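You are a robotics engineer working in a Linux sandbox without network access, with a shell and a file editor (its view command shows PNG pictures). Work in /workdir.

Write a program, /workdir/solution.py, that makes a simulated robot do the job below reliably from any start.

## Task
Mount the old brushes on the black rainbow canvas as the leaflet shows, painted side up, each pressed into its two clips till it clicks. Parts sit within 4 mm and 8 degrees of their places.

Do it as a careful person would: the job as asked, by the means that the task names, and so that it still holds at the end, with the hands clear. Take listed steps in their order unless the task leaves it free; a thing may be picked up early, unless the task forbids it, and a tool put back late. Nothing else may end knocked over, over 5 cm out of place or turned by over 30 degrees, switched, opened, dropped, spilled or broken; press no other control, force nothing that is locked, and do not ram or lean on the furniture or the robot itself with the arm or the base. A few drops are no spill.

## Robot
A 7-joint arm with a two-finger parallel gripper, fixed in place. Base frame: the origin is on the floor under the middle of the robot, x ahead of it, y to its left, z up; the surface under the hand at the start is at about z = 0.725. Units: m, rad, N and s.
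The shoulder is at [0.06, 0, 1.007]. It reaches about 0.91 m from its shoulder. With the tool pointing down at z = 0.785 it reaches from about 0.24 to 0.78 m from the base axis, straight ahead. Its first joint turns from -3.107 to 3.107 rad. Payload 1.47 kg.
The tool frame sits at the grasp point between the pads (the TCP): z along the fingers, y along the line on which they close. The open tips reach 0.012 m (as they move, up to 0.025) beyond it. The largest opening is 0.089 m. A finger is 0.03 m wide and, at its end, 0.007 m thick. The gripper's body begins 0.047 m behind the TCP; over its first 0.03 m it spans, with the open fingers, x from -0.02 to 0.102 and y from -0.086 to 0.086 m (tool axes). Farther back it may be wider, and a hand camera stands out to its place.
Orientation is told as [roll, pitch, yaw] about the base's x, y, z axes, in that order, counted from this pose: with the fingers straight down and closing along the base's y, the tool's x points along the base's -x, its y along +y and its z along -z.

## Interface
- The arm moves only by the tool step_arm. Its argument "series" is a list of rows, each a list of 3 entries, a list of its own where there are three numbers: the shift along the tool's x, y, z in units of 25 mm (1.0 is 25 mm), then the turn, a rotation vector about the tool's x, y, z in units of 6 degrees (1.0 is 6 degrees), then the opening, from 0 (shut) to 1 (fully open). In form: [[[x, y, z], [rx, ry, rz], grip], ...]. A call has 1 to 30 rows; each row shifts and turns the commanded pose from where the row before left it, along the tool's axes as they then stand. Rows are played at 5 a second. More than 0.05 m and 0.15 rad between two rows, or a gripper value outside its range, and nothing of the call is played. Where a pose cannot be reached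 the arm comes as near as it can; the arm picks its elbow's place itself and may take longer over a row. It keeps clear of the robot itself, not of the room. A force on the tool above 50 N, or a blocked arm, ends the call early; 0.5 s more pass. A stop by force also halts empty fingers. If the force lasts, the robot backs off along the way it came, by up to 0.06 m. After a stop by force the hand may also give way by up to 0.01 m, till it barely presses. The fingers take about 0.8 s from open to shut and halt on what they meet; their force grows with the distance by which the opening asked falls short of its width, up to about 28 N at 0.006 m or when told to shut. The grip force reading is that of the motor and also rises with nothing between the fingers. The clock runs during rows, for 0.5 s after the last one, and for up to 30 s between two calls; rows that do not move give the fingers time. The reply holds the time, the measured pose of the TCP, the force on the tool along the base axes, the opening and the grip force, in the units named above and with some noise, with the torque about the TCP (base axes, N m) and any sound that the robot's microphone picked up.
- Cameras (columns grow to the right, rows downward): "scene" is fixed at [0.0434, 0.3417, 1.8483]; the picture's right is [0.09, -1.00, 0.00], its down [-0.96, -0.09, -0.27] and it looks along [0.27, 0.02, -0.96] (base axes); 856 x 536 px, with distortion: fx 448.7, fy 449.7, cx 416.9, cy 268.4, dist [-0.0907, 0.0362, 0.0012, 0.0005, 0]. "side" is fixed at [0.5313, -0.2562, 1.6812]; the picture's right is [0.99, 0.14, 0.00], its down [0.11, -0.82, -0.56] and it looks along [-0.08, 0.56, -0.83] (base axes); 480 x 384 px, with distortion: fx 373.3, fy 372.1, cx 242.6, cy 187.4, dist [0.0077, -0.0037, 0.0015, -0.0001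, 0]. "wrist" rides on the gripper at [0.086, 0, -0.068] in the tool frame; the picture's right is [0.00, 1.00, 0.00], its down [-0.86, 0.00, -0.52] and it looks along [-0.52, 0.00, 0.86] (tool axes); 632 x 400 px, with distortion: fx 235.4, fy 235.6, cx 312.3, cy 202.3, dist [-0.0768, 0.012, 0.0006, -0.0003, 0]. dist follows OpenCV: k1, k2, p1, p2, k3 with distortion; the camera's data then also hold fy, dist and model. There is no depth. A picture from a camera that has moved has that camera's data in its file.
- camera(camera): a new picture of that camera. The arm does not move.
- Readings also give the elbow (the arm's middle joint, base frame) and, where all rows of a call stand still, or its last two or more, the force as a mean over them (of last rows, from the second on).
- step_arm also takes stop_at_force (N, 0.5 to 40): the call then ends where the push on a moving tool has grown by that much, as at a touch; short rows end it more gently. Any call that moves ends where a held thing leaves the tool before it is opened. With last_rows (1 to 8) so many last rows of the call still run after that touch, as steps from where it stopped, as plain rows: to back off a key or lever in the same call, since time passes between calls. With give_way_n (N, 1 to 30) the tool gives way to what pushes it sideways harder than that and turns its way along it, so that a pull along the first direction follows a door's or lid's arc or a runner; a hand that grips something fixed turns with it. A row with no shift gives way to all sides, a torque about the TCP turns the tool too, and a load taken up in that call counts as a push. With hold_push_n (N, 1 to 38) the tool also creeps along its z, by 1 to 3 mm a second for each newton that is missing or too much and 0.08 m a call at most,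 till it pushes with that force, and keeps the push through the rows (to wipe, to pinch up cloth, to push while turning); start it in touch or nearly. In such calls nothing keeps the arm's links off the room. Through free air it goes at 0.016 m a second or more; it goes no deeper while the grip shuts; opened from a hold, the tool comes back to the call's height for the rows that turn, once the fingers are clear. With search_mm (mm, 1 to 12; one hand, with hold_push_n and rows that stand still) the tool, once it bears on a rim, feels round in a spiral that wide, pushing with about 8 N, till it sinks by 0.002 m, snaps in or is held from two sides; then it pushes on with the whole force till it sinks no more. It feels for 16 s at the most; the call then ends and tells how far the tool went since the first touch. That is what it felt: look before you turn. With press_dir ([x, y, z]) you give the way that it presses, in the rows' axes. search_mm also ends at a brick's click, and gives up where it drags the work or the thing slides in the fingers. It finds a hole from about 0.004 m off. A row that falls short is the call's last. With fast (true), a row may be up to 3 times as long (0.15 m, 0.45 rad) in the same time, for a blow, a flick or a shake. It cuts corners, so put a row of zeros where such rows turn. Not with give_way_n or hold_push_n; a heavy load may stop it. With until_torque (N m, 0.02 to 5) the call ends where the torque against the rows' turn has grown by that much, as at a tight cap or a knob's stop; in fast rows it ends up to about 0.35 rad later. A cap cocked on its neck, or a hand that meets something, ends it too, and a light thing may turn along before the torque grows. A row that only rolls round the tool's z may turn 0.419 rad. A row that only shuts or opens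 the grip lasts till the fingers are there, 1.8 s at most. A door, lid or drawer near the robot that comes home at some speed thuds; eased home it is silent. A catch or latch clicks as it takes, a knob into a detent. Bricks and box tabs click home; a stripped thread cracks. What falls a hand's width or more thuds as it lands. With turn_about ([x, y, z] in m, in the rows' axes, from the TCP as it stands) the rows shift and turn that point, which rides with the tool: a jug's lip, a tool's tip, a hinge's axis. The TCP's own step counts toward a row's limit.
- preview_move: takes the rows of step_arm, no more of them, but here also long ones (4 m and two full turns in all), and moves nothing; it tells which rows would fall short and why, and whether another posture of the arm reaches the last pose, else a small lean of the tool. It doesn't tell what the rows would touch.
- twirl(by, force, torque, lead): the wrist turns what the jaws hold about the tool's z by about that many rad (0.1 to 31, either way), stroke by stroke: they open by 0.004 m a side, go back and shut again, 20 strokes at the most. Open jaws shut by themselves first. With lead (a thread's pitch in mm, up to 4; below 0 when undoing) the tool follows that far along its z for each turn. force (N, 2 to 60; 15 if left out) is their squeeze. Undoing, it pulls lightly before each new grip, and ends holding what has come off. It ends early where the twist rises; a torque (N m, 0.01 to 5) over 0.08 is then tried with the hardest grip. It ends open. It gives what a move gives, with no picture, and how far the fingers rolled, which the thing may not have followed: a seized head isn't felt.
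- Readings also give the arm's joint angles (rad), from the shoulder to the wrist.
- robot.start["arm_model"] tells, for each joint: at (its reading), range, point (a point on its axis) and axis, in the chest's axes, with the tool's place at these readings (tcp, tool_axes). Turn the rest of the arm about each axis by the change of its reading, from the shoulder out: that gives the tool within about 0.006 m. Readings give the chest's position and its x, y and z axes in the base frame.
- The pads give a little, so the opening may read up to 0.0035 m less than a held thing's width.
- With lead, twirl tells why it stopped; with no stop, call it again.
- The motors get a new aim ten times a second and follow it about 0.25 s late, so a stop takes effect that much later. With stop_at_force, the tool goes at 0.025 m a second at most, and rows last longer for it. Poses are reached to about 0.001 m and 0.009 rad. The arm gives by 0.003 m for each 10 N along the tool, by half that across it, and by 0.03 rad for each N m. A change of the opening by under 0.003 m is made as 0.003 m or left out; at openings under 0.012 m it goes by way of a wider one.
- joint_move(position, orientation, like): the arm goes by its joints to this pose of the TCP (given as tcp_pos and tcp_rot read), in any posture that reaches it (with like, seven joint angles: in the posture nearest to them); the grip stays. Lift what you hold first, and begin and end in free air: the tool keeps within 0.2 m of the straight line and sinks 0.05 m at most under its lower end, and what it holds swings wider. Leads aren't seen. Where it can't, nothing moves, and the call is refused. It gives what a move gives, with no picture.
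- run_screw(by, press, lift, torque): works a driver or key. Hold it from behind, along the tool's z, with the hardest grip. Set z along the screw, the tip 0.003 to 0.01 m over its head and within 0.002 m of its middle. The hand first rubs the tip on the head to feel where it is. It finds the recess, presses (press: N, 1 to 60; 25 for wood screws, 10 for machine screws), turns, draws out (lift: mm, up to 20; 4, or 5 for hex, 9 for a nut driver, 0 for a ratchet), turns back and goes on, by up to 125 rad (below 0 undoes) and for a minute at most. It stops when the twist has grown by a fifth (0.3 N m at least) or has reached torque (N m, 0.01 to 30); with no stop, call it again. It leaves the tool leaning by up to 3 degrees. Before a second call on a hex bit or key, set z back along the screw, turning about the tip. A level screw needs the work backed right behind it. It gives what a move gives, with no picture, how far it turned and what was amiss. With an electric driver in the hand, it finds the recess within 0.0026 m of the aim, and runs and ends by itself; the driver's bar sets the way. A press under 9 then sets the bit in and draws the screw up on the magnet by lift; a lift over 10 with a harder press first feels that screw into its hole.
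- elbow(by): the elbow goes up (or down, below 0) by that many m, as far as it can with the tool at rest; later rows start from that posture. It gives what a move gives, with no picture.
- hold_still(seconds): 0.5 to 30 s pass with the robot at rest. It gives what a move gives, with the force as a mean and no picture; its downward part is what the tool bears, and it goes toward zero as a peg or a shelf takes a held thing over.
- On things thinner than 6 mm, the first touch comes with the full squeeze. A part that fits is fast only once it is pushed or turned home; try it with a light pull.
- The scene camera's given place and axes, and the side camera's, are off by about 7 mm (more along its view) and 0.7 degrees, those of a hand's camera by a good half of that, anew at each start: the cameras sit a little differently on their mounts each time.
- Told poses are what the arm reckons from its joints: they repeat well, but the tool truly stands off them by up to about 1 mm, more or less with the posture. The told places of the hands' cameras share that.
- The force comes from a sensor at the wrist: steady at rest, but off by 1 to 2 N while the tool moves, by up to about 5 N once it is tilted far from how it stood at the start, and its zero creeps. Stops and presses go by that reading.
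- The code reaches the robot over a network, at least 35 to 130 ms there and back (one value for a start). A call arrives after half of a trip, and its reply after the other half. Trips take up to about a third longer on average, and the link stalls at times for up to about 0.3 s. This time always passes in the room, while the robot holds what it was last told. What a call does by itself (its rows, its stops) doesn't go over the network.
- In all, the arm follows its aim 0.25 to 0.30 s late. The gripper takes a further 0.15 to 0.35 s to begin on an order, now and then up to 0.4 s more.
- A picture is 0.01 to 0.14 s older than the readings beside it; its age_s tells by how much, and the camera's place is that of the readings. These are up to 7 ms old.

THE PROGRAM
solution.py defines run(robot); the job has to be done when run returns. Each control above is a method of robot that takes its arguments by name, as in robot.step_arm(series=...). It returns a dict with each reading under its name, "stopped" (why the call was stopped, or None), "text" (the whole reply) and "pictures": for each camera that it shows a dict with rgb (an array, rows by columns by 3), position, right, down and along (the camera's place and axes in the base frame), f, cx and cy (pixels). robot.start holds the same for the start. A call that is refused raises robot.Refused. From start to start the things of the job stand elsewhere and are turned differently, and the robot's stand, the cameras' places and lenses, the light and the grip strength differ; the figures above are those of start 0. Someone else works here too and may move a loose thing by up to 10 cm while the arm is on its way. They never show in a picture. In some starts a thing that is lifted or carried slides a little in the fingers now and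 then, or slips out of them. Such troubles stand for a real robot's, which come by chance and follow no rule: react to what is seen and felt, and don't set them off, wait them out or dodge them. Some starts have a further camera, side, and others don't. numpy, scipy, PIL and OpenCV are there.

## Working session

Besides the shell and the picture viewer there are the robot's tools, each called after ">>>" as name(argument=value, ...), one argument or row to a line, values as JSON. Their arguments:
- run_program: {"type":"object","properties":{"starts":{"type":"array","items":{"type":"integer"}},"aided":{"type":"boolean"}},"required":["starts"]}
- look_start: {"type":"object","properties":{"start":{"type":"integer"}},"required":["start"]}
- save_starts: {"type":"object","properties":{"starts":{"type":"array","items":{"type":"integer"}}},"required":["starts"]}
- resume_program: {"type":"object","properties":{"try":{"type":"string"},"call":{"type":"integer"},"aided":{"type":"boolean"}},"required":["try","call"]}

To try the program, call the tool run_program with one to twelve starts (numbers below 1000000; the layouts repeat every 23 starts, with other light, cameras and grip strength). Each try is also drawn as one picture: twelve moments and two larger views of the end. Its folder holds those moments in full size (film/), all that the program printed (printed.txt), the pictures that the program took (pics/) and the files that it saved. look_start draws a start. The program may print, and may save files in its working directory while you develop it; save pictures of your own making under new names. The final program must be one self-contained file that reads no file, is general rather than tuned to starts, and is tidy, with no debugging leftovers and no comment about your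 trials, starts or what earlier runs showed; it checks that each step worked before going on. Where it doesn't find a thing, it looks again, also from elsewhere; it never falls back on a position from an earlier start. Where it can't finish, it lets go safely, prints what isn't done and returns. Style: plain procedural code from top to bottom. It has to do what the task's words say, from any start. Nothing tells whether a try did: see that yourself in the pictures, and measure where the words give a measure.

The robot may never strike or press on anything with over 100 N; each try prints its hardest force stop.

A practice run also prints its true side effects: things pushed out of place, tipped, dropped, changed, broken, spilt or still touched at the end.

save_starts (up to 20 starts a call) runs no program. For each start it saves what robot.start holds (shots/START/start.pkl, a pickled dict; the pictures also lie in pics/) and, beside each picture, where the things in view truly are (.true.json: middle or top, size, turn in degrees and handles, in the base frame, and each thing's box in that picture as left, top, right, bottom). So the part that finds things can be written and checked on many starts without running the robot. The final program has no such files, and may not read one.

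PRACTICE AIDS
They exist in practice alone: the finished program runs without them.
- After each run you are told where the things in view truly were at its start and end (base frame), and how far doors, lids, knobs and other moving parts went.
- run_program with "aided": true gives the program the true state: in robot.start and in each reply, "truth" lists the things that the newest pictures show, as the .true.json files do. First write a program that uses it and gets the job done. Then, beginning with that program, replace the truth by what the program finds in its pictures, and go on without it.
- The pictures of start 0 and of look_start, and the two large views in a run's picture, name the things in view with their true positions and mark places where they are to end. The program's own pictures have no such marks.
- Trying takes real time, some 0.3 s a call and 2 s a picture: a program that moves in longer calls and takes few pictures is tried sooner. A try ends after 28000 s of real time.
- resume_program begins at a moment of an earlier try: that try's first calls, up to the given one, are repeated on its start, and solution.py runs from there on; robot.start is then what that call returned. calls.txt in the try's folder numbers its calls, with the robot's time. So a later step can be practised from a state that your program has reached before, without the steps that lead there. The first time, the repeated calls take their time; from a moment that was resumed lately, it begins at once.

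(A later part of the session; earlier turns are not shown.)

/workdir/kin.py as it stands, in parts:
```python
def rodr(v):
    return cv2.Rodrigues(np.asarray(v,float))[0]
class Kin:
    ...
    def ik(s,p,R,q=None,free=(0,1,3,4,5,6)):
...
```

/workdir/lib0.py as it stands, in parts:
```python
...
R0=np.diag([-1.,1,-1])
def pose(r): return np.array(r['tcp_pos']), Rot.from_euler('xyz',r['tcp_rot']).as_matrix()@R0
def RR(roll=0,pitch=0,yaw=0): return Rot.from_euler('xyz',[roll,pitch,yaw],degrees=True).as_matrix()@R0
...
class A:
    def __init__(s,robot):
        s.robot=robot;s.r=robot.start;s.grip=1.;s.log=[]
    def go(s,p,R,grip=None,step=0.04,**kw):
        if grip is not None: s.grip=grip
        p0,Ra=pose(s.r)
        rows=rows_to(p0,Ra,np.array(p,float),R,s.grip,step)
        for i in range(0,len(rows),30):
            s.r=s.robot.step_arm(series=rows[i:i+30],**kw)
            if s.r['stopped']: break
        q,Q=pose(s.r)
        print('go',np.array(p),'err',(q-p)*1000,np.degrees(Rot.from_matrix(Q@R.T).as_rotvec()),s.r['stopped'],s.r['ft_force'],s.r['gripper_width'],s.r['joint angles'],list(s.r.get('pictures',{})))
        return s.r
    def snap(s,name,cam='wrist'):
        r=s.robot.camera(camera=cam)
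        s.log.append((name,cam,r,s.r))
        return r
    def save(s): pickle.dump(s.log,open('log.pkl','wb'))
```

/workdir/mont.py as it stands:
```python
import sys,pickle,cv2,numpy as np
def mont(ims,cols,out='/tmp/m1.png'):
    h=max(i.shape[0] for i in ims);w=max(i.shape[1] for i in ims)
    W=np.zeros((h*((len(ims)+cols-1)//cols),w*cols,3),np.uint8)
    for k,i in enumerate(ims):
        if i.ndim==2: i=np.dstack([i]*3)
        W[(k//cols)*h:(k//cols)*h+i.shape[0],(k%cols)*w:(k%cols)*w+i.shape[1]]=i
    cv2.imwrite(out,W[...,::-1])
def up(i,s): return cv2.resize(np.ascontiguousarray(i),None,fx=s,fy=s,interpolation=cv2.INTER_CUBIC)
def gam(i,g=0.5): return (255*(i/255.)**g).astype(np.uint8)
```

```bash
cd /workdir; python3 - <<'EOF'
s=open('lib0.py').read()
s=s.replace("s.robot=robot;s.r=robot.start;s.grip=1.;s.log=[]","s.robot=robot;s.r=robot.start;s.grip=1.;s.log=[];s.cmd=pose(s.r)")
s=s.replace("p0,Ra=pose(s.r)\n","p0,Ra=s.cmd\n")
s=s.replace("        q,Q=pose(s.r)\n","        q,Q=pose(s.r)\n        s.cmd=(q,Q) if s.r['stopped'] else (np.array(p,float),R)\n")
s=s.replace(",s.r['joint angles'],list(s.r.get('pictures',{})))",",[l for l in s.r['text'].split('\\n') if not l.startswith(('chest','elbow','joint','t:','tcp','ft_','moment','grip'))])")
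s+='''    def jm(s,p,R,like):
        s.r=s.robot.joint_move(position=list(map(float,p)),orientation=list(map(float,Rot.from_matrix(R@R0).as_euler('xyz'))),like=list(map(float,like)));s.cmd=(np.array(p,float),R)
        q,Q=pose(s.r);print('jm',(q-p)*1000,s.r['joint angles'],s.r['t'],s.r['stopped'])
    def g(s,w):
        s.grip=w;s.r=s.robot.step_arm(series=[[[0,0,0],[0,0,0],float(w)]]);print('grip',s.r['gripper_width'],s.r['grip_force'],s.r['tcp_pos'],s.r['t'])
PEG=np.array([103,99.25,94.5,78.75,90.25,95,98.75,96,83.5,83.75,113.75,91,105.5,86])/1000
CLIP=np.array([26.75,27.5,25.5,21.5,23,20.25,29.5,28,23.5,27.5,28.5,25.25,25.25,24.75])/1000
def find(r,name): 
    return [t for t in r['truth'] if t['name']==name]
def Rh(h): h=np.array(h,float);return np.array([h,np.cross([0,0,-1],h),[0,0,-1]]).T
def tb(r,name):
    return [(t['centre'],t['yaw'],t['tilt'],t['foot_top_z']) for t in find(r,name)]
'''
open('lib0.py','w').write(s)
EOF
cat > ex3.py <<'EOF'
def run(robot):
    a=A(robot)
    a.jm([0.40,0.035,1.0],RR(0,0,180),[0,0,0,1.9,0,1.3,0])
    T=a.snap('c','scene')
    for i,name,off in ((1,'pointed green brush',0),(6,'flat red brush',-0.002),(7,'pointed red brush',0.002)):
        t=find(T,name)[0];c=np.array(t['centre']);y=np.radians(t['yaw']);h=np.array([-np.sin(y),np.cos(y),0]);L=t['size'][1]
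        G=0.09
        g=c+h*(L/2-G)
        a.go(g+[0,0,0.1],Rh(h),grip=0.3)
        a.go(g+[0,0,0.0195],Rh(h),step=0.015)
        a.g(0)
        a.go(g+[0,0,0.1],Rh(h))
        v=np.array([1.,0,0]);u=np.array([0,-1.,0])
        lane=np.array([0.435,0.035,0.743])+u*(i-6.5)*0.027
        tip=lane+v*(PEG[i]-0.006+off)
        p=tip-v*G
        a.go(p+[0,0,0.10],Rh(v))
        a.go(p+[0,0,0.05],Rh(v));print(tb(a.snap('over'),name))
        a.go(p+[0,0,0.028],Rh(v),stop_at_force=5);print(tb(a.snap('down'),name))
        a.g(0.2);print(tb(a.snap('open'),name))
        m=lane+v*(CLIP[i]-0.029)
        a.go(p+[0,0,0.06],Rh(v));a.g(0)
        a.go(m+[0,0,0.05],Rh(v))
        for z in np.arange(0.046,0.015,-0.003):
            a.go(m+[0,0,z],Rh(v));print(tb(a.snap('press'),name))
            if a.r['ft_force'][2]>42 or a.r['stopped']:break
        a.go(m+[0,0,0.10],Rh(v));print(tb(a.snap('over'),name))
    a.save()
EOF
cat lib0.py ex3.py > solution.py
```

```text
(no output)
```

>>> run_program(
  starts=[22],
  aided=true,
)

```text
start 22: the program ran to its end; ended at 84 s after 100 calls; force stops 1, the hardest at 51 N; side effects: none; picture: runs/006_start22/film.png
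truly, at the start (base frame, m): black rainbow canvas middle [0.435, 0.035, 0.744], turned -90.0 degrees; flat green brush middle [0.339, 0.438, 0.747], turned -162.0 degrees; pointed green brush middle [0.448, 0.409, 0.749], turned 7.0 degrees; flat yellow brush middle [0.26, 0.349, 0.731], turned 2.0 degrees; pointed yellow brush middle [0.409, -0.286, 0.749], turned -174.0 degrees; pointed orange brush middle [0.586, -0.223, 0.743], turned 3.0 degrees; flat orange brush middle [0.582, 0.453, 0.749], turned 9.0 degrees; flat red brush middle [0.494, 0.416, 0.749], turned 7.0 degrees; pointed red brush middle [0.403, 0.402, 0.749], turned 7.0 degrees; flat pink brush middle [0.532, -0.292, 0.749], turned 180.0 degrees; pointed pink brush middle [0.302, -0.288, 0.749], turned 180.0 degrees; pointed purple brush middle [0.486, -0.302, 0.749], turned 180.0 degrees; flat purple brush middle [0.639, -0.323, 0.731], turned -8.0 degrees; pointed blue brush middle [0.655, 0.364, 0.731], turned -169.0 degrees; flat blue brush middle [0.263, -0.352, 0.731], turned 178.0 degrees; brush picture leaflet middle [0.719, 0.035, 0.858], turned -90.0 degrees
truly, at the end (base frame, m): black rainbow canvas middle [0.438, 0.037, 0.744], turned -90.0 degrees; flat green brush middle [0.339, 0.438, 0.747], turned -162.0 degrees; pointed green brush middle [0.435, 0.185, 0.757], turned -90.0 degrees; flat yellow brush middle [0.26, 0.349, 0.731], turned 2.0 degrees; pointed yellow brush middle [0.409, -0.286, 0.749], turned -174.0 degrees; pointed orange brush middle [0.586, -0.223, 0.743], turned 3.0 degrees; flat orange brush middle [0.582, 0.453, 0.749], turned 9.0 degrees; flat red brush middle [0.438, 0.05, 0.757], turned -91.0 degrees; pointed red brush middle [0.433, 0.023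, 0.757], turned -90.0 degrees; flat pink brush middle [0.532, -0.292, 0.749], turned 180.0 degrees; pointed pink brush middle [0.302, -0.288, 0.749], turned 180.0 degrees; pointed purple brush middle [0.486, -0.302, 0.749], turned 180.0 degrees; flat purple brush middle [0.639, -0.323, 0.731], turned -8.0 degrees; pointed blue brush middle [0.655, 0.364, 0.731], turned -169.0 degrees; flat blue brush middle [0.263, -0.352, 0.731], turned 178.0 degrees; brush picture leaflet middle [0.719, 0.035, 0.858], turned -90.0 degrees
e now lies on the row's line, as far along as the tool got [0.5, 0.2, 1.0] 0.0119 ['stops so far: 1, the hardest at 51 N', "stopped in row 1: the force on the tool changed by as much as was asked; the commanded pose now lies on the row's line, as far along as the tool got"]
[([0.432, 0.022, 0.758], -90.0, 1, [0.75, 0.766])]
grip 0.0176 0.1 [0.4374, 0.0221, 0.7768] 72.3
[([0.432, 0.023, 0.758], -90.0, 1, [0.75, 0.766])]
go [0.437  0.0215 0.803 ] err [-1.3 -0.5 -0.2] [ 0.1708 -0.4015 -0.3198] None [0.4, -0.2, -0.1] 0.0176 ['stops so far: 1, the hardest at 51 N']
grip 0.0 22.9 [0.4358, 0.0211, 0.8028] 74.7
go [0.434  0.0215 0.793 ] err [-0.9 -0.9  0.1] [ 0.1708 -0.4015 -0.3198] None [0.0, 0.0, -0.1] 0.0 ['stops so far: 1, the hardest at 51 N']
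go [0.434  0.0215 0.789 ] err [-0.4 -0.5 -0.2] [ 0.1708 -0.4015 -0.3198] None [0.3, 0.0, 0.2] 0.0 ['stops so far: 1, the hardest at 51 N']
[([0.432, 0.023, 0.758], -90.0, 1, [0.75, 0.766])]
go [0.434  0.0215 0.786 ] err [ 0.4 -0.7  2.5] [ 0.1708 -0.4015 -0.3198] None [-0.7, 0.1, 5.5] 0.0 ['stops so far: 1, the hardest at 51 N']
[([0.432, 0.023, 0.758], -90.0, 1, [0.75, 0.766])]
go [0.434  0.0215 0.783 ] err [ 0.7 -0.5  5.4] [ 0.1708 -0.4015 -0.3198] None [-1.9, -0.4, 10.5] 0.0 ['stops so far: 1, the hardest at 51 N']
[([0.433, 0.023, 0.758], -90.0, 2, [0.75, 0.766])]
go [0.434  0.0215 0.78  ] err [ 0.9 -0.2  8.1] [ 0.2862 -0.1724 -0.2054] None [-4.8, -0.8, 17.5] 0.0 ['stops so far: 1, the hardest at 51 N']
[([0.433, 0.023, 0.758], -90.0, 2, [0.75, 0.765])]
go [0.434  0.0215 0.777 ] err [ 0.5 -0.5 10.2] [ 0.4011 -0.0011 -0.3204] None [-8.2, 0.2, 24.3] 0.0 ['heard: snap', 'stops so far: 1, the hardest at 51 N']
[([0.432, 0.023, 0.757], -90.0, 1, [0.75, 0.764])]
go [0.434  0.0215 0.774 ] err [ 0.5 -0.4 13.1] [ 0.2868  0.1714 -0.2063] None [-10.2, -1.5, 30.1] 0.0 ['stops so far: 1, the hardest at 51 N']
[([0.432, 0.023, 0.757], -90.0, 1, [0.75, 0.764])]
go [0.434  0.0215 0.771 ] err [ 0.8 -0.4 16.1] [ 0.4016  0.2858 -0.2068] None [-13.2, -1.9, 38.0] 0.0 ['stops so far: 1, the hardest at 51 N']
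[([0.432, 0.023, 0.757], -90.0, 1, [0.75, 0.764])]
go [0.434  0.0215 0.768 ] err [ 1.7 -0.4 18.9] [ 0.4016  0.2858 -0.2068] None [-13.9, -1.8, 44.3] 0.0 ['stops so far: 1, the hardest at 51 N']
[([0.433, 0.023, 0.757], -90.0, 1, [0.75, 0.764])]
go [0.434  0.0215 0.843 ] err [-1.4 -0.4 -0.6] [ 0.2281 -0.4017 -0.3196] None [0.1, -0.2, -0.4] 0.0 ['stops so far: 1, the hardest at 51 N']
[([0.433, 0.023, 0.757], -90.0, 0, [0.751, 0.763])]
```

```bash
cd /workdir; sed "s/'stops so far[^']*'//" runs/006_start22/printed.txt | cut -c1-330 | head -80
```

```text
jm [-0.1  0.2 -0.1] [0.044, -0.461, 0.051, 2.386, 0.024, 1.213, 0.079] 3.3 None
go [0.4471 0.4159 0.849 ] err [ 0.7531 -0.5478  1.1   ] [-0.3274 -0.1552 -0.1358] None [0.4, 0.1, -0.5] 0.0266 []
go [0.4471 0.4159 0.7685] err [0.1531 0.0522 0.6   ] [ 0.0708 -0.1068 -0.0216] None [0.5, 0.3, -0.1] 0.0266 []
grip 0.0119 28.1 [0.4473, 0.4158, 0.769] 11.5
go [0.4471 0.4159 0.849 ] err [-0.7469 -0.6478  0.    ] [ 0.      0.     -0.0216] None [0.2, -0.5, -0.7] 0.0119 []
go [0.4383 0.1835 0.843 ] err [ 0.05 -0.6  -0.4 ] [ 0.0001 -0.1719  0.0913] None [-0.1, -0.4, -0.4] 0.0119 []
go [0.4383 0.1835 0.793 ] err [ 0.15 -0.3  -0.6 ] [ 0.0006 -0.2292  0.3204] None [0.0, 0.2, -0.1] 0.0119 []
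[([0.432, 0.183, 0.773], -90.0, 0, [0.766, 0.779])]
go [0.4383 0.1835 0.771 ] err [-0.55 -0.1   6.6 ] [-0.1143 -0.1149  0.3203] stopped in row 1: the force on the tool changed by as much as was asked; the commanded pose now lies on the row's line, as far along as the tool got [0.3, 0.2, -0.1] 0.0119 ["stopped in row 1: the force on the tool changed by as much as was asked; the co
[([0.432, 0.183, 0.758], -90.0, 1, [0.751, 0.765])]
grip 0.018 0.0 [0.4378, 0.1834, 0.7776] 19.7
[([0.432, 0.183, 0.758], -90.0, 1, [0.75, 0.766])]
go [0.4383 0.1835 0.803 ] err [0.05 0.   0.2 ] [ 0.2294  0.1141 -0.2634] None [-0.1, -0.2, 0.0] 0.018 []
grip 0.0 22.4 [0.4386, 0.1836, 0.8034] 21.7
go [0.4335 0.1835 0.793 ] err [0.1 0.  0.9] [ 0.1721  0.1143 -0.206 ] None [0.1, 0.1, 0.2] 0.0 []
go [0.4335 0.1835 0.789 ] err [0.1 0.  0.1] [ 0.1722  0.1142 -0.2633] None [-0.1, 0.0, 0.2] 0.0 []
[([0.432, 0.183, 0.758], -90.0, 1, [0.75, 0.766])]
go [0.4335 0.1835 0.786 ] err [0.5 0.1 2.5] [ 0.1722  0.1142 -0.2633] None [-0.3, -0.3, 3.9] 0.0 []
[([0.432, 0.183, 0.758], -90.0, 1, [0.75, 0.766])]
go [0.4335 0.1835 0.783 ] err [1.  0.4 5.2] [ 0.2297  0.2861 -0.2064] None [-3.4, -1.6, 10.9] 0.0 []
[([0.432, 0.184, 0.758], -90.0, 1, [0.75, 0.765])]
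go [0.4335 0.1835 0.78  ] err [1.  0.3 8. ] [ 0.2296  0.2288 -0.2063] None [-4.0, -2.0, 16.5] 0.0 []
[([0.432, 0.184, 0.758], -90.0, 1, [0.75, 0.765])]
go [0.4335 0.1835 0.777 ] err [ 1.2  0.  10.1] [ 0.2294  0.1142 -0.2061] None [-6.8, -2.9, 20.5] 0.0 ['heard: snap']
[([0.432, 0.183, 0.757], -90.0, 0, [0.751, 0.763])]
go [0.4335 0.1835 0.774 ] err [ 2.2  0.5 13.2] [ 0.2292 -0.0004 -0.2058] None [-8.7, -3.9, 27.5] 0.0 []
[([0.433, 0.184, 0.757], -90.0, 0, [0.751, 0.763])]
go [0.4335 0.1835 0.771 ] err [ 2.3  0.6 16.2] [ 0.1717 -0.1149 -0.2057] None [-10.7, -6.2, 35.4] 0.0 []
[([0.433, 0.184, 0.757], -90.0, 0, [0.751, 0.763])]
go [0.4335 0.1835 0.768 ] err [ 3.4  1.  19.2] [ 0.2865 -0.0008 -0.3204] None [-11.1, -6.7, 40.4] 0.0 []
[([0.434, 0.184, 0.757], -90.0, 0, [0.751, 0.763])]
go [0.4335 0.1835 0.765 ] err [ 3.9  1.1 22. ] [ 0.4007 -0.1157 -0.32  ] None [-12.5, -7.1, 45.6] 0.0 []
[([0.434, 0.185, 0.757], -90.0, 0, [0.751, 0.763])]
go [0.4335 0.1835 0.843 ] err [-0.1 -0.4  0.5] [ 0.2292 -0.0004 -0.2058] None [0.1, 0.0, -0.3] 0.0 []
[([0.434, 0.185, 0.757], -90.0, 0, [0.751, 0.763])]
go [0.4935 0.42   0.849 ] err [1.9875 0.0298 0.6   ] [ 0.1365  0.3049 -0.3076] None [0.5, 0.2, -0.1] 0.0266 []
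go [0.4935 0.42   0.7685] err [1.8875 0.4298 1.8   ] [ 0.2506  0.3183 -0.4219] None [-0.4, 0.0, -0.4] 0.0266 []
grip 0.0119 28.1 [0.4954, 0.4201, 0.7697] 37.5
go [0.4935 0.42   0.849 ] err [ 1.5875 -1.0702  0.4   ] [ 0.1231  0.4186 -0.3648] None [0.0, 0.1, -0.8] 0.0119 []
go [0.4357 0.0485 0.843 ] err [-0.75 -0.6  -0.1 ] [ 0.23    0.2858 -0.321 ] None [0.2, 0.4, 0.1] 0.0119 []
go [0.4357 0.0485 0.793 ] err [-0.15  0.    0.1 ] [ 0.1721  0.1143 -0.206 ] None [0.4, 0.0, -0.4] 0.0119 []
[([0.431, 0.048, 0.773], -90.0, 1, [0.766, 0.779])]
go [0.4357 0.0485 0.771 ] err [-0.25  0.6  10.4 ] [ 0.2298  0.2285 -0.3209] stopped in row 1: the force on the tool changed by as much as was asked; the commanded pose now lies on the row's line, as far along as the tool got [0.2, 0.4, 0.6] 0.0119 ["stopped in row 1: the force on the tool changed by as much as was asked; the com
[([0.432, 0.049, 0.761], -90.0, 2, [0.752, 0.771])]
grip 0.018 0.0 [0.4354, 0.0483, 0.7812] 46.0
[([0.434, 0.049, 0.758], -90.0, 1, [0.75, 0.766])]
go [0.4357 0.0485 0.803 ] err [-0.55 -0.6   0.1 ] [-0.0005 -0.2865 -0.2058] None [0.2, 0.3, -0.3] 0.018 []
grip 0.0 22.5 [0.4354, 0.0479, 0.8031] 48.2
go [0.4355 0.0485 0.793 ] err [-0.4 -0.2 -0.5] [-0.0003 -0.1719 -0.2058] None [0.5, 0.0, -0.1] 0.0 []
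go [0.4355 0.0485 0.789 ] err [-0.1 -0.5 -0.3] [-0.0005 -0.2865 -0.2058] None [0.4, -0.3, -0.1] 0.0 []
[([0.434, 0.049, 0.758], -90.0, 1, [0.75, 0.766])]
go [0.4355 0.0485 0.786 ] err [ 0.7 -0.3  2.3] [ 0.1141 -0.2867 -0.2056] None [-1.3, -0.1, 5.5] 0.0 []
[([0.434, 0.049, 0.758], -90.0, 1, [0.75, 0.766])]
go [0.4355 0.0485 0.783 ] err [ 1.6 -0.3  4.6] [ 0.2286 -0.3442 -0.2052] None [-0.8, 0.5, 9.3] 0.0 ['heard: snap']
[([0.436, 0.049, 0.757], -91.0, 0, [0.751, 0.763])]
go [0.4355 0.0485 0.78  ] err [ 1.6 -0.3  7.5] [ 0.2288 -0.2296 -0.2054] None [-2.9, -0.2, 17.2] 0.0 []
[([0.436, 0.049, 0.757], -91.0, 0, [0.751, 0.763])]
go [0.4355 0.0485 0.777 ] err [ 1.7 -0.4 10.4] [ 0.2292 -0.0004 -0.2058] None [-5.2, -0.9, 24.3] 0.0 []
[([0.436, 0.049, 0.757], -91.0, 0, [0.751, 0.763])]
go [0.4355 0.0485 0.774 ] err [ 1.7 -0.4 13.3] [ 0.2865 -0.0005 -0.2058] None [-7.9, -1.2, 30.2] 0.0 []
[([0.436, 0.049, 0.757], -91.0, 0, [0.751, 0.763])]
go [0.4355 0.0485 0.771 ] err [ 1.7 -0.4 16.2] [ 0.2867  0.1141 -0.2061] None [-10.6, -1.8, 37.2] 0.0 []
[([0.436, 0.049, 0.757], -91.0, 0, [0.751, 0.763])]
go [0.4355 0.0485 0.768 ] err [ 2.4 -0.7 19.3] [ 0.2866  0.1717 -0.0917] stopped in row 1: the force on the tool passed its limit at 51 N (the readings are from after the stop); the commanded pose is now the measured one [-1.5, 0.1, 3.4] 0.0 [, 'stopped in row 1: the force on the tool passed its limit at 51 N (the readings are f
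[([0.437, 0.049, 0.757], -91.0, 0, [0.751, 0.763])]
go [0.4355 0.0485 0.843 ] err [-0.4  0.9 -0.6] [-0.2294 -0.1142 -0.2061] None [0.2, 0.0, -0.3] 0.0 []
[([0.437, 0.049, 0.757], -91.0, 0, [0.751, 0.763])]
go [0.4023 0.4075 0.849 ] err [ 0.0703  0.541  -0.4   ] [-0.1706 -0.0213  0.2076] None [0.6, -0.1, -0.1] 0.0266 []
go [0.4023 0.4075 0.7685] err [ 0.9703  0.641  -0.1   ] [ 0.014  -0.1137  0.0357] None [0.5, -0.1, 0.5] 0.0266 []
grip 0.0119 27.9 [0.403, 0.4078, 0.7682] 63.7
go [0.4023 0.4075 0.849 ] err [-0.4297 -0.259  -0.1   ] [-0.1137 -0.014   0.0357] None [0.6, 0.0, 0.0] 0.0119 []
go [0.437  0.0215 0.843 ] err [-0.3 -0.  -0.1] [-0.1721  0.229   0.0916] None [0.0, -0.2, -0.5] 0.0119 []
go [0.437  0.0215 0.793 ] err [ 1.   0.1 -0.7] [-0.115   0.229   0.2061] None [0.4, 0.1, -0.2] 0.0119 []
[([0.432, 0.021, 0.773], -90.0, 0, [0.767, 0.779])]
go [0.437  0.0215 0.771 ] err [0.7 0.9 5.7] [-0.115   0.229   0.2061] stopped in row 1: the force on the tool changed by as much as was asked; the commanded pose now lies on the row's line, as far along as the tool got [0.5, 0.2, 1.0] 0.0119 [, "stopped in row 1: the force on the tool changed by as much as was asked; the command
[([0.432, 0.022, 0.758], -90.0, 1, [0.75, 0.766])]
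grip 0.0176 0.1 [0.4374, 0.0221, 0.7768] 72.3
[([0.432, 0.023, 0.758], -90.0, 1, [0.75, 0.766])]
go [0.437  0.0215 0.803 ] err [-1.3 -0.5 -0.2] [ 0.1708 -0.4015 -0.3198] None [0.4, -0.2, -0.1] 0.0176 []
grip 0.0 22.9 [0.4358, 0.0211, 0.8028] 74.7
```

```bash
cd /workdir; cat > ex4.py <<'EOF'
def run(robot):
    a=A(robot)
    T={}
    for t in robot.start['truth']: T[t['name']]=t
    K=Kin(robot.start)
    t=max([t for t in T.values() if t['name'].endswith('brush')],key=lambda t:t['tilt']);print(t)
    c=np.array(t['centre']);y=np.radians(t['yaw']);h=np.array([-np.sin(y),np.cos(y),0]);L=t['size'][1]
    rad=np.array([c[0]-.06,c[1],0]);rr=np.linalg.norm(rad);rad/=rr
    p=np.r_[c[:2]-rad[:2]*max(0.05,rr-0.5),1.0]
    a.jm(p,Rh(rad),K.ik(p,Rh(rad))[0])
    if rr>0.7:
        R=rodr(np.cross(rad,[0,0,1])*np.radians(28))@Rh(rad)
    else: R=Rh(rad)
    s=np.cross([0,0,1],h)
    if s@rad<0: s=-s
    if rr<0.7:
        R=Rh(s)
        for off in (0.0,0.05,0.11):
            a.go(c+s*(off-0.086)+[0,0,0.05],R);a.snap('x')
        a.go(c+[0,0,0.15],R)
        hh=h if h@rad>0 else -h
        a.go(c+[0,0,0.08],Rh(hh));a.snap('x')
        a.go(c+[0,0,0.035],Rh(hh));a.snap('x')
    else:
        for off in (-0.12,-0.08):
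            a.go(c+rad*off+[0,0,0.06],R);a.snap('x')
    a.save()
EOF
cat lib0.py kin.py ex4.py > solution.py
```

```text
(no output)
```

>>> run_program(
  starts=[20,8,0,16,9],
  aided=true,
)

```text
start 20: the program ran to its end; ended at 14 s after 12 calls; force stops 0; side effects: none; picture: runs/007_start20/film.png
truly, at the start (base frame, m): black rainbow canvas middle [0.45, -0.112, 0.744], turned -90.0 degrees; flat green brush middle [0.331, 0.27, 0.749], turned -3.0 degrees; pointed green brush middle [0.429, 0.341, 0.742], turned 3.0 degrees; flat yellow brush middle [0.285, 0.269, 0.749], turned -3.0 degrees; pointed yellow brush middle [0.451, -0.46, 0.749], turned -178.0 degrees; pointed orange brush middle [0.635, -0.46, 0.749], turned -178.0 degrees; flat orange brush middle [0.515, 0.258, 0.749], turned -3.0 degrees; flat red brush middle [0.469, 0.258, 0.749], turned -3.0 degrees; pointed red brush middle [0.638, 0.274, 0.731], turned -36.0 degrees; flat pink brush middle [0.587, -0.45, 0.75], turned -169.0 degrees; pointed pink brush middle [0.314, -0.518, 0.731], turned 8.0 degrees; pointed purple brush middle [0.543, -0.471, 0.749], turned -178.0 degrees; flat purple brush middle [0.497, -0.465, 0.749], turned -178.0 degrees; pointed blue brush middle [0.561, 0.256, 0.749], turned -3.0 degrees; flat blue brush middle [0.405, -0.466, 0.749], turned -178.0 degrees; brush rest middle [0.423, 0.265, 0.735], turned -93.0 degrees
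truly, at the end (base frame, m): black rainbow canvas middle [0.45, -0.112, 0.744], turned -90.0 degrees; flat green brush middle [0.331, 0.27, 0.749], turned -3.0 degrees; pointed green brush middle [0.429, 0.341, 0.742], turned 3.0 degrees; flat yellow brush middle [0.285, 0.269, 0.749], turned -3.0 degrees; pointed yellow brush middle [0.451, -0.46, 0.749], turned -178.0 degrees; pointed orange brush middle [0.635, -0.46, 0.749], turned -178.0 degrees; flat orange brush middle [0.515, 0.258, 0.749], turned -3.0 degrees; flat red brush middle [0.469, 0.258, 0.749], turned -3.0 degrees; pointed red brush middle [0.638, 0.274, 0.731], turned -36.0 degrees; flat pink brush middle [0.587, -0.45, 0.75], turned -169.0 degrees; pointed pink brush middle [0.314, -0.518, 0.731], turned 8.0 degrees; pointed purple brush middle [0.543, -0.471, 0.749], turned -178.0 degrees; flat purple brush middle [0.497, -0.465, 0.749], turned -178.0 degrees; pointed blue brush middle [0.561, 0.256, 0.749], turned -3.0 degrees; flat blue brush middle [0.405, -0.466, 0.749], turned -178.0 degrees; brush rest middle [0.497, -0.471, 0.735], turned -88.0 degrees
{'name': 'pointed pink brush', 'centre': [0.314, -0.518, 0.731], 'size': [0.012, 0.179, 0.012], 'yaw': 8.0, 'tilt': 180, 'foot_top_z': [0.725, 0.737]}
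jm [-0.2334  0.0335  0.1   ] [-1.114, 0.082, -0.005, 1.847, 0.005, 1.215, -0.002] 3.7 None
go [ 0.2288 -0.53    0.781 ] err [ 0.4631 -0.5311  0.4   ] [ 0.0408  0.1214 -0.002 ] None [0.1, 0.2, 0.4] 0.0889 []
go [ 0.2784 -0.523   0.781 ] err [ 0.4497 -0.4898  0.1   ] [-0.0159  0.1135 -0.0592] None [0.1, 0.2, 0.0] 0.0889 []
go [ 0.3378 -0.5147  0.781 ] err [-1.1664 -0.2402  0.4   ] [-0.0237  0.1703 -0.1738] None [-0.2, -0.2, 0.1] 0.0889 []
go [ 0.314 -0.518  0.881] err [0.1 0.4 0.3] [ 0.      0.     -0.1165] None [0.0, 0.3, -0.1] 0.0889 []
go [ 0.314 -0.518  0.811] err [-0.6 -0.2  0.3] [ 0.0233 -0.1703 -0.4253] None [0.0, 0.0, -0.1] 0.0889 []
go [ 0.314 -0.518  0.766] err [-0.4  0.1  0.8] [ 0.0238 -0.1702 -0.0815] None [0.3, -0.2, 0.4] 0.0889 []

start 8: the program ran to its end; ended at 15 s after 12 calls; force stops 0; side effects: none; picture: runs/007_start8/film.png
truly, at the start (base frame, m): black rainbow canvas middle [0.397, 0.232, 0.744], turned -45.0 degrees; flat green brush middle [0.26, 0.687, 0.731], turned -137.0 degrees; pointed green brush middle [0.185, 0.492, 0.749], turned 52.0 degrees; flat yellow brush middle [0.099, 0.384, 0.749], turned 52.0 degrees; pointed yellow brush middle [0.644, -0.02, 0.749], turned -138.0 degrees; pointed orange brush middle [0.822, 0.172, 0.731], turned -133.0 degrees; flat orange brush middle [0.239, 0.567, 0.749], turned 52.0 degrees; flat red brush middle [0.213, 0.529, 0.749], turned 52.0 degrees; pointed red brush middle [0.158, 0.455, 0.749], turned 52.0 degrees; flat pink brush middle [0.748, 0.07, 0.749], turned -138.0 degrees; pointed pink brush middle [0.581, -0.147, 0.731], turned -113.0 degrees; pointed purple brush middle [0.79, 0.156, 0.731], turned -132.0 degrees; flat purple brush middle [0.682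, 0.006, 0.749], turned -138.0 degrees; pointed blue brush middle [0.267, 0.603, 0.749], turned 52.0 degrees; flat blue brush middle [0.612, -0.054, 0.749], turned -138.0 degrees; brush rest middle [0.686, 0.002, 0.735], turned -48.0 degrees
truly, at the end (base frame, m): black rainbow canvas middle [0.397, 0.232, 0.744], turned -45.0 degrees; flat green brush middle [0.26, 0.687, 0.731], turned -137.0 degrees; pointed green brush middle [0.185, 0.492, 0.749], turned 52.0 degrees; flat yellow brush middle [0.099, 0.384, 0.749], turned 52.0 degrees; pointed yellow brush middle [0.644, -0.02, 0.749], turned -138.0 degrees; pointed orange brush middle [0.822, 0.172, 0.731], turned -133.0 degrees; flat orange brush middle [0.239, 0.567, 0.749], turned 52.0 degrees; flat red brush middle [0.213, 0.529, 0.749], turned 52.0 degrees; pointed red brush middle [0.158, 0.455, 0.749], turned 52.0 degrees; flat pink brush middle [0.748, 0.07, 0.749], turned -138.0 degrees; pointed pink brush middle [0.581, -0.147, 0.731], turned -113.0 degrees; pointed purple brush middle [0.79, 0.156, 0.731], turned -132.0 degrees; flat purple brush middle [0.682, 0.006, 0.749], turned -138.0 degrees; pointed blue brush middle [0.267, 0.603, 0.749], turned 52.0 degrees; flat blue brush middle [0.612, -0.054, 0.749], turned -138.0 degrees; brush rest middle [0.686, 0.002, 0.735], turned -48.0 degrees
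{'name': 'pointed pink brush', 'centre': [0.581, -0.147, 0.731], 'size': [0.012, 0.179, 0.012], 'yaw': -113.0, 'tilt': 135, 'foot_top_z': [0.723, 0.74]}
jm [-0.2788  0.1226  0.1   ] [-0.096, 0.052, -0.185, 1.883, 0.014, 1.208, -0.009] 3.6 None
go [ 0.5474 -0.2262  0.781 ] err [ 0.4029  0.3634 -0.1   ] [ 0.1056 -0.0446  0.2419] None [0.1, 0.4, -0.4] 0.0888 []
go [ 0.5669 -0.1801  0.781 ] err [ 0.0663 -0.1618 -0.3   ] [-0.1055  0.0448  0.0127] None [0.0, 0.0, 0.6] 0.0888 []
go [ 0.5904 -0.1249  0.781 ] err [-0.3775  0.1079 -0.3   ] [-0.1055  0.0448  0.0127] None [-0.2, 0.1, 0.4] 0.0888 []
go [ 0.581 -0.147  0.881] err [-0.6  0.4 -0.5] [ 0.1055 -0.0448  0.0127] None [-0.1, -0.1, 0.2] 0.0888 []
go [ 0.581 -0.147  0.811] err [-0.1  0.5  0.3] [ 0.1055 -0.0448 -0.0096] None [-0.5, 0.3, 0.2] 0.0888 []
go [ 0.581 -0.147  0.766] err [ 0.4 -0.2  0.7] [ 0.1056 -0.0446  0.2196] None [-0.1, 0.2, 0.3] 0.0888 []

start 0: the program ran to its end; ended at 13 s after 12 calls; force stops 0; side effects: none; picture: runs/007_start0/film.png
truly, at the start (base frame, m): black rainbow canvas middle [0.394, 0.379, 0.744], turned -42.0 degrees; flat green brush middle [0.113, 0.56, 0.749], turned 51.0 degrees; pointed green brush middle [0.127, 0.689, 0.742], turned 27.0 degrees; flat yellow brush middle [0.086, 0.522, 0.749], turned 51.0 degrees; pointed yellow brush middle [0.599, 0.095, 0.749], turned -155.0 degrees; pointed orange brush middle [0.768, 0.168, 0.749], turned -155.0 degrees; flat orange brush middle [0.23, 0.701, 0.749], turned 51.0 degrees; flat red brush middle [0.166, 0.344, 0.731], turned -135.0 degrees; pointed red brush middle [0.147, 0.591, 0.749], turned 51.0 degrees; flat pink brush middle [0.726, 0.15, 0.749], turned -155.0 degrees; pointed pink brush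 middle [0.491, 0.024, 0.731], turned 35.0 degrees; pointed purple brush middle [0.772, 0.288, 0.731], turned 31.0 degrees; flat purple brush middle [0.643, 0.109, 0.749], turned -155.0 degrees; pointed blue brush middle [0.259, 0.737, 0.749], turned 51.0 degrees; flat blue brush middle [0.559, 0.072, 0.749], turned -155.0 degrees; brush rest middle [0.171, 0.631, 0.735], turned -39.0 degrees
truly, at the end (base frame, m): black rainbow canvas middle [0.394, 0.379, 0.744], turned -42.0 degrees; flat green brush middle [0.113, 0.56, 0.749], turned 51.0 degrees; pointed green brush middle [0.127, 0.689, 0.742], turned 27.0 degrees; flat yellow brush middle [0.086, 0.522, 0.749], turned 51.0 degrees; pointed yellow brush middle [0.599, 0.095, 0.749], turned -155.0 degrees; pointed orange brush middle [0.768, 0.168, 0.749], turned -155.0 degrees; flat orange brush middle [0.23, 0.701, 0.749], turned 51.0 degrees; flat red brush middle [0.166, 0.344, 0.731], turned -135.0 degrees; pointed red brush middle [0.147, 0.591, 0.749], turned 51.0 degrees; flat pink brush middle [0.726, 0.15, 0.749], turned -155.0 degrees; pointed pink brush middle [0.491, 0.024, 0.731], turned 35.0 degrees; pointed purple brush middle [0.772, 0.288, 0.731], turned 31.0 degrees; flat purple brush middle [0.643, 0.109, 0.749], turned -155.0 degrees; pointed blue brush middle [0.259, 0.737, 0.749], turned 51.0 degrees; flat blue brush middle [0.559, 0.072, 0.749], turned -155.0 degrees; brush rest middle [0.646, 0.104, 0.735], turned -65.0 degrees
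{'name': 'pointed pink brush', 'centre': [0.491, 0.024, 0.731], 'size': [0.012, 0.179, 0.012], 'yaw': 35.0, 'tilt': 45, 'foot_top_z': [0.723, 0.74]}
jm [ 0.0227 -0.3201  0.4   ] [0.072, -0.316, -0.014, 2.265, -0.005, 1.192, 0.003] 3.0 None
go [ 0.4206 -0.0253  0.781 ] err [ 0.0471 -0.3724 -0.3   ] [0.2296 0.371  0.0984] None [0.2, 0.0, 0.2] 0.0888 []
go [0.4615 0.0034 0.781 ] err [ 0.6895  0.5488 -0.6   ] [ 0.1361  0.3051 -0.016 ] None [0.1, 0.0, 0.0] 0.0888 []
go [0.5107 0.0378 0.781 ] err [ 0.4404  0.6342 -0.1   ] [ 0.1878  0.1314 -0.0156] None [0.2, -0.2, 0.4] 0.0888 []
go [0.491 0.024 0.881] err [-0.4 -0.3 -0.3] [ 0.1924 -0.0751 -0.0154] None [0.1, 0.2, -0.1] 0.0888 []
go [0.491 0.024 0.811] err [ 0.  -0.4  0.3] [ 0.0284  0.1595 -0.2097] None [0.2, 0.2, -0.1] 0.0888 []
go [0.491 0.024 0.766] err [ 0.5 -0.5  0.4] [ 0.0283  0.1596 -0.0951] None [0.3, 0.2, 0.3] 0.0888 []

start 16: the program ran to its end; ended at 7 s after 5 calls; force stops 0; side effects: none; picture: runs/007_start16/film.png
truly, at the start (base frame, m): black rainbow canvas middle [0.43, 0.249, 0.744], turned -44.0 degrees; flat green brush middle [0.15, 0.473, 0.749], turned 54.0 degrees; pointed green brush middle [0.208, 0.544, 0.749], turned 54.0 degrees; flat yellow brush middle [0.126, 0.433, 0.749], turned 54.0 degrees; pointed yellow brush middle [0.504, -0.081, 0.731], turned 51.0 degrees; pointed orange brush middle [0.835, 0.176, 0.731], turned -135.0 degrees; flat orange brush middle [0.26, 0.621, 0.749], turned 54.0 degrees; flat red brush middle [0.235, 0.582, 0.749], turned 54.0 degrees; pointed red brush middle [0.183, 0.506, 0.749], turned 54.0 degrees; flat pink brush middle [0.721, 0.083, 0.749], turned -133.0 degrees; pointed pink brush middle [0.563, -0.083, 0.749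], turned -133.0 degrees; pointed purple brush middle [0.827, 0.122, 0.731], turned 46.0 degrees; flat purple brush middle [0.661, 0.014, 0.749], turned -133.0 degrees; pointed blue brush middle [0.334, 0.708, 0.735], turned -123.0 degrees; flat blue brush middle [0.659, -0.088, 0.743], turned -141.0 degrees; brush rest middle [0.204, 0.547, 0.735], turned -36.0 degrees
truly, at the end (base frame, m): black rainbow canvas middle [0.43, 0.249, 0.744], turned -44.0 degrees; flat green brush middle [0.15, 0.473, 0.749], turned 54.0 degrees; pointed green brush middle [0.208, 0.544, 0.749], turned 54.0 degrees; flat yellow brush middle [0.126, 0.433, 0.749], turned 54.0 degrees; pointed yellow brush middle [0.504, -0.081, 0.731], turned 51.0 degrees; pointed orange brush middle [0.835, 0.176, 0.731], turned -135.0 degrees; flat orange brush middle [0.26, 0.621, 0.749], turned 54.0 degrees; flat red brush middle [0.235, 0.582, 0.749], turned 54.0 degrees; pointed red brush middle [0.183, 0.506, 0.749], turned 54.0 degrees; flat pink brush middle [0.721, 0.083, 0.749], turned -133.0 degrees; pointed pink brush middle [0.563, -0.083, 0.749], turned -133.0 degrees; pointed purple brush middle [0.827, 0.122, 0.731], turned 46.0 degrees; flat purple brush middle [0.661, 0.014, 0.749], turned -133.0 degrees; pointed blue brush middle [0.334, 0.708, 0.735], turned -123.0 degrees; flat blue brush middle [0.659, -0.088, 0.743], turned -141.0 degrees; brush rest middle [0.204, 0.547, 0.735], turned -36.0 degrees
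{'name': 'pointed blue brush', 'centre': [0.334, 0.708, 0.735], 'size': [0.012, 0.203, 0.012], 'yaw': -123.0, 'tilt': 88, 'foot_top_z': [0.722, 0.749]}
jm [-0.4601  0.1016 -0.5   ] [1.035, 0.084, 0.175, 1.847, -0.017, 1.213, 0.01] 3.3 None
go [0.2907 0.5961 0.795 ] err [-0.0896 -0.2884  0.4   ] [-0.2156  0.0288  0.148 ] None [-0.1, 1.2, 0.6] 0.0888 []
go [0.3051 0.6334 0.795 ] err [-0.2264  0.7077 -0.3   ] [-0.3045  0.1169  0.2894] None [-0.2, 1.2, 0.5] 0.0888 []

start 9: the program ran to its end; ended at 13 s after 12 calls; force stops 0; side effects: none; picture: runs/007_start9/film.png
truly, at the start (base frame, m): black rainbow canvas middle [0.435, -0.115, 0.744], turned -90.0 degrees; flat green brush middle [0.339, 0.253, 0.749], turned -2.0 degrees; pointed green brush middle [0.431, 0.245, 0.749], turned -2.0 degrees; flat yellow brush middle [0.264, 0.266, 0.731], turned 177.0 degrees; pointed yellow brush middle [0.45, -0.445, 0.75], turned 175.0 degrees; pointed orange brush middle [0.674, -0.527, 0.731], turned 157.0 degrees; flat orange brush middle [0.523, 0.246, 0.749], turned -2.0 degrees; flat red brush middle [0.654, 0.239, 0.731], turned -22.0 degrees; pointed red brush middle [0.474, 0.288, 0.747], turned 0.0 degrees; flat pink brush middle [0.587, -0.488, 0.749], turned 171.0 degrees; pointed pink brush middle [0.36, -0.447, 0.749], turned 171.0 degrees; pointed purple brush middle [0.54, -0.491, 0.749], turned 171.0 degrees; flat purple brush middle [0.495, -0.476, 0.749], turned 171.0 degrees; pointed blue brush middle [0.569, 0.245, 0.749], turned -2.0 degrees; flat blue brush middle [0.405, -0.459, 0.749], turned 171.0 degrees; brush rest middle [0.494, -0.482, 0.735], turned -99.0 degrees
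truly, at the end (base frame, m): black rainbow canvas middle [0.435, -0.115, 0.744], turned -90.0 degrees; flat green brush middle [0.339, 0.253, 0.749], turned -2.0 degrees; pointed green brush middle [0.431, 0.245, 0.749], turned -2.0 degrees; flat yellow brush middle [0.264, 0.266, 0.731], turned 177.0 degrees; pointed yellow brush middle [0.45, -0.445, 0.75], turned 175.0 degrees; pointed orange brush middle [0.674, -0.527, 0.731], turned 157.0 degrees; flat orange brush middle [0.523, 0.246, 0.749], turned -2.0 degrees; flat red brush middle [0.654, 0.239, 0.731], turned -22.0 degrees; pointed red brush middle [0.474, 0.288, 0.747], turned 0.0 degrees; flat pink brush middle [0.587, -0.488, 0.749], turned 171.0 degrees; pointed pink brush middle [0.36, -0.447, 0.749], turned 171.0 degrees; pointed purple brush middle [0.54, -0.491, 0.749], turned 171.0 degrees; flat purple brush middle [0.495, -0.476, 0.749], turned 171.0 degrees; pointed blue brush middle [0.569, 0.245, 0.749], turned -2.0 degrees; flat blue brush middle [0.405, -0.459, 0.749], turned 171.0 degrees; brush rest middle [0.431, 0.25, 0.735], turned -92.0 degrees
{'name': 'flat yellow brush', 'centre': [0.264, 0.266, 0.731], 'size': [0.022, 0.188, 0.012], 'yaw': 177.0, 'tilt': 29, 'foot_top_z': [0.721, 0.742]}
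jm [-0.5722 -0.3245 -0.4   ] [0.894, -0.677, 0.019, 2.532, 0.012, 1.281, -0.016] 3.5 None
go [0.1781 0.2705 0.781 ] err [-0.0179 -0.1009 -0.6   ] [-0.1083  0.1206 -0.1278] None [-0.2, -0.2, -0.1] 0.0887 []
go [0.228  0.2679 0.781 ] err [ 0.1507  0.0159 -0.7   ] [ 0.006   0.1144 -0.0133] None [0.0, -0.2, -0.1] 0.0887 []
go [0.288  0.2647 0.781 ] err [ 0.3329 -0.2439 -0.4   ] [ 0.009   0.1717 -0.0133] None [0.2, 0.1, 0.2] 0.0887 []
go [0.264 0.266 0.881] err [-0.3 -0.9 -0.3] [ 0.1022 -0.235  -0.1277] None [-0.2, -0.5, -0.1] 0.0887 []
go [0.264 0.266 0.811] err [ 0.3 -0.2  0. ] [-0.1627  0.1806  0.0087] None [-0.4, 0.2, 0.2] 0.0887 []
go [0.264 0.266 0.766] err [-0.1  0.4 -0.2] [-0.1625  0.1808 -0.1059] None [0.3, -0.2, 0.0] 0.0887 []
```

```bash
cd /workdir; python3 -c "
from mont import *
I=[]
for s in (20,8,0):
    L=pickle.load(open(f'runs/007_start{s}/log.pkl','rb'))
    J=[l[2]['pictures']['wrist']['rgb'] for l in L]
    I+=[up(J[0][:130,60:570],1.8),up(J[2][120:250,60:570],1.8)]
L=pickle.load(open(f'runs/007_start16/log.pkl','rb'));I+=[up(L[1][2]['pictures']['wrist']['rgb'][130:260,60:570],1.8)]
L=pickle.load(open(f'runs/007_start9/log.pkl','rb'));I+=[up(L[0][2]['pictures']['wrist']['rgb'][:130,60:570],1.8)]
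mont(I,2)
"
```

```text
(no output)
```

View /tmp/m1.png

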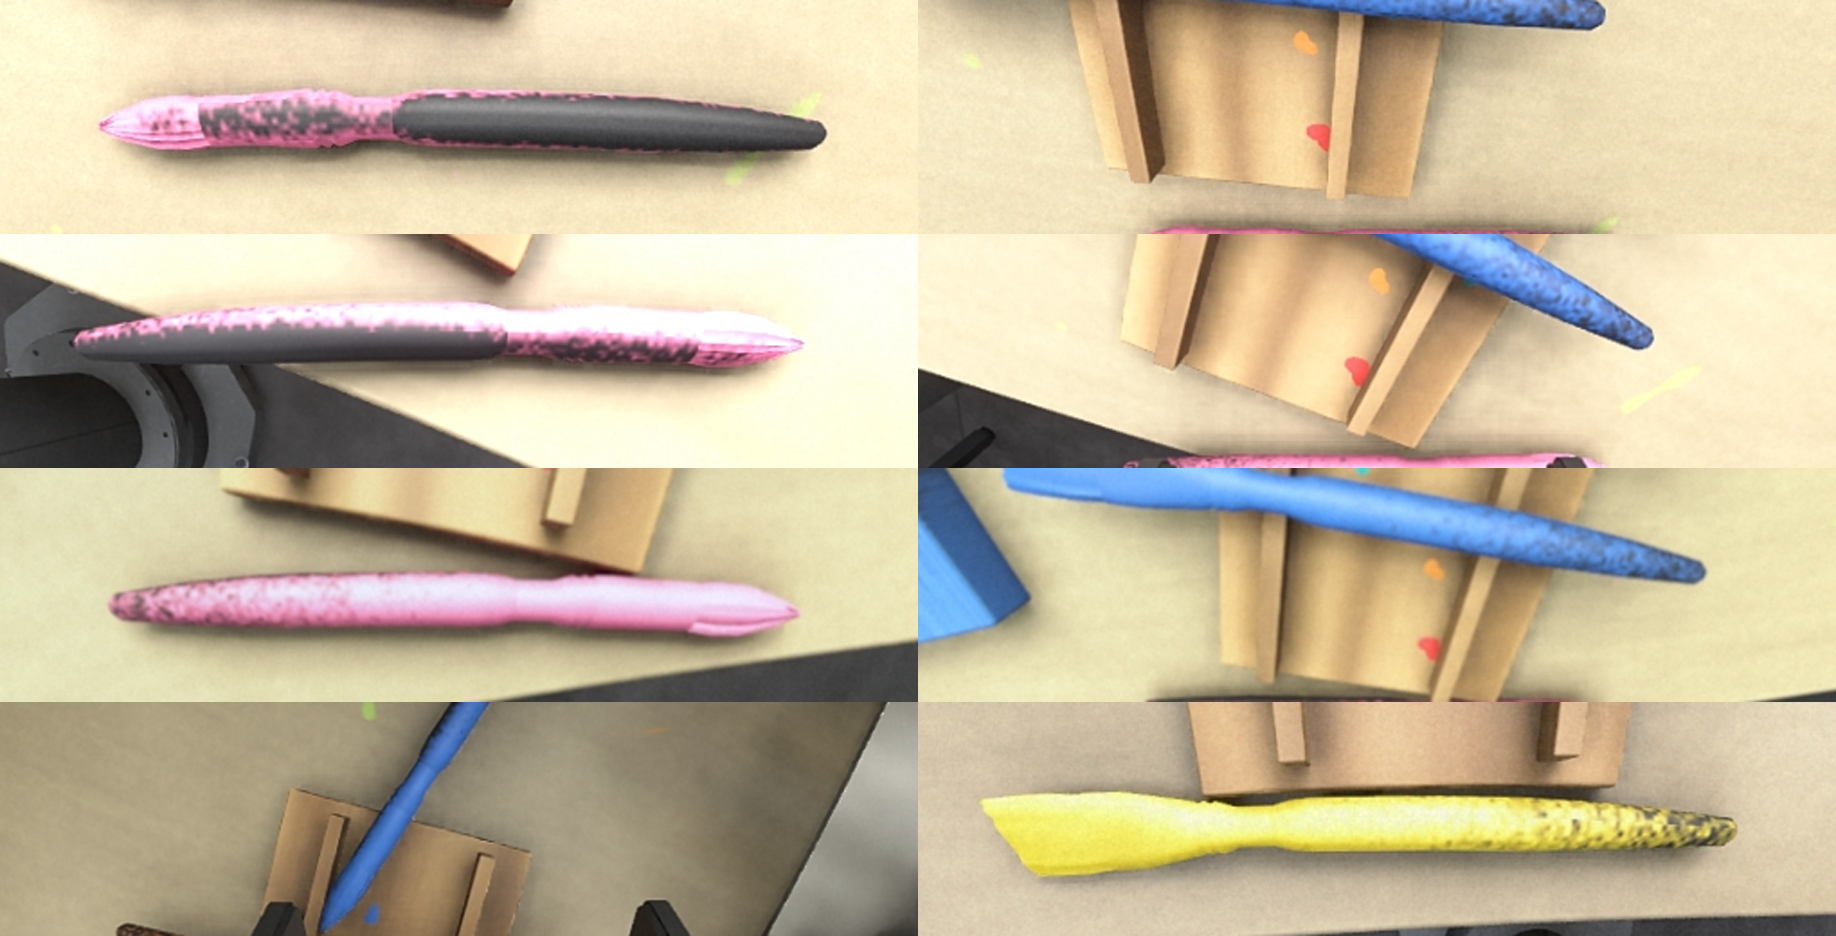

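```bash
cd /workdir; cat > ex5.py <<'EOF'
def run(robot):
    a=A(robot)
    a.jm([0.40,0.035,1.0],RR(0,0,180),[0,0,0,1.9,0,1.3,0])
    T=a.snap('c','scene')
    v=np.array([1.,0,0]);u=np.array([0,-1.,0])
    def lean(d): return rodr(v*np.radians(d))@Rh(v)
    def at(pt,d,dz=0,**kw):
        R=lean(d);return a.go(pt+[0,0,dz]-R[:,2]*0.0205,R,**kw)
    for i,name,seq,slope in ((1,'pointed green brush',((0,12),(0,18),(-10,30),(-10,30),(-10,30),(-10,30),(-10,30),(-10,30),(-10,30),(-10,30)),0.3),(6,'flat red brush',((0,15),(0,15),(0,-10),(-10,30),(30,-10)),0.15),(7,'pointed red brush',((0,30),),0.45)):
        t=find(T,name)[0];c=np.array(t['centre']);y=np.radians(t['yaw']);h=np.array([-np.sin(y),np.cos(y),0]);L=t['size'][1]
        G=0.095
        g=c+h*(L/2-G)
        a.go(g+[0,0,0.1],Rh(h),grip=0.3)
        a.go(g+[0,0,0.0205],Rh(h),step=0.015)
        a.g(0)
        a.go(g+[0,0,0.1],Rh(h))
        lane=np.array([0.435,0.035,0.743])+u*(i-6.5)*0.027
        p=lane+v*(PEG[i]-0.0055-G)+[0,0,0.015]
        at(p,0,0.06)
        for k,(d0,d1) in enumerate(seq):
            if k:
                at(p,d0,0.015);at(p,d0,step=0.01);a.g(0)
                at(p,d0,0.004)
            at(p,d1,0.004);at(p,d1,0.0005,step=0.01);print('HELD',d0,d1,tb(a.snap('held'),name))
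            a.g(0.2);at(p,d1,0.015);print('FREE',tb(a.snap('free'),name))
            if i==1 or k==len(seq)-1:
                at(p,0,0.05)
                for side in (1,-1):
                    a.go(p+u*side*0.13+[0,0,0.04],Rh(v));a.snap('side%d'%i)
                at(p,0,0.05)
        m=lane+v*(CLIP[i]-0.029)
        rad=np.array([m[0]-.06,m[1],0]);rad/=np.linalg.norm(rad)
        at(p,0,0.05);a.g(0)
        a.go(m+[0,0,0.05],Rh(v))
        for dz in np.arange(0,0.018,0.004):
            a.go(m+[0,0,0.0455-dz]-rad*slope*dz,Rh(v))
        a.go(m+[0,0,0.10],Rh(v));print('END',tb(a.snap('over'),name),tb(a.log[-1][2],'black rainbow canvas'))
    a.save()
EOF
cat lib0.py kin.py ex5.py > solution.py
```

```text
(no output)
```

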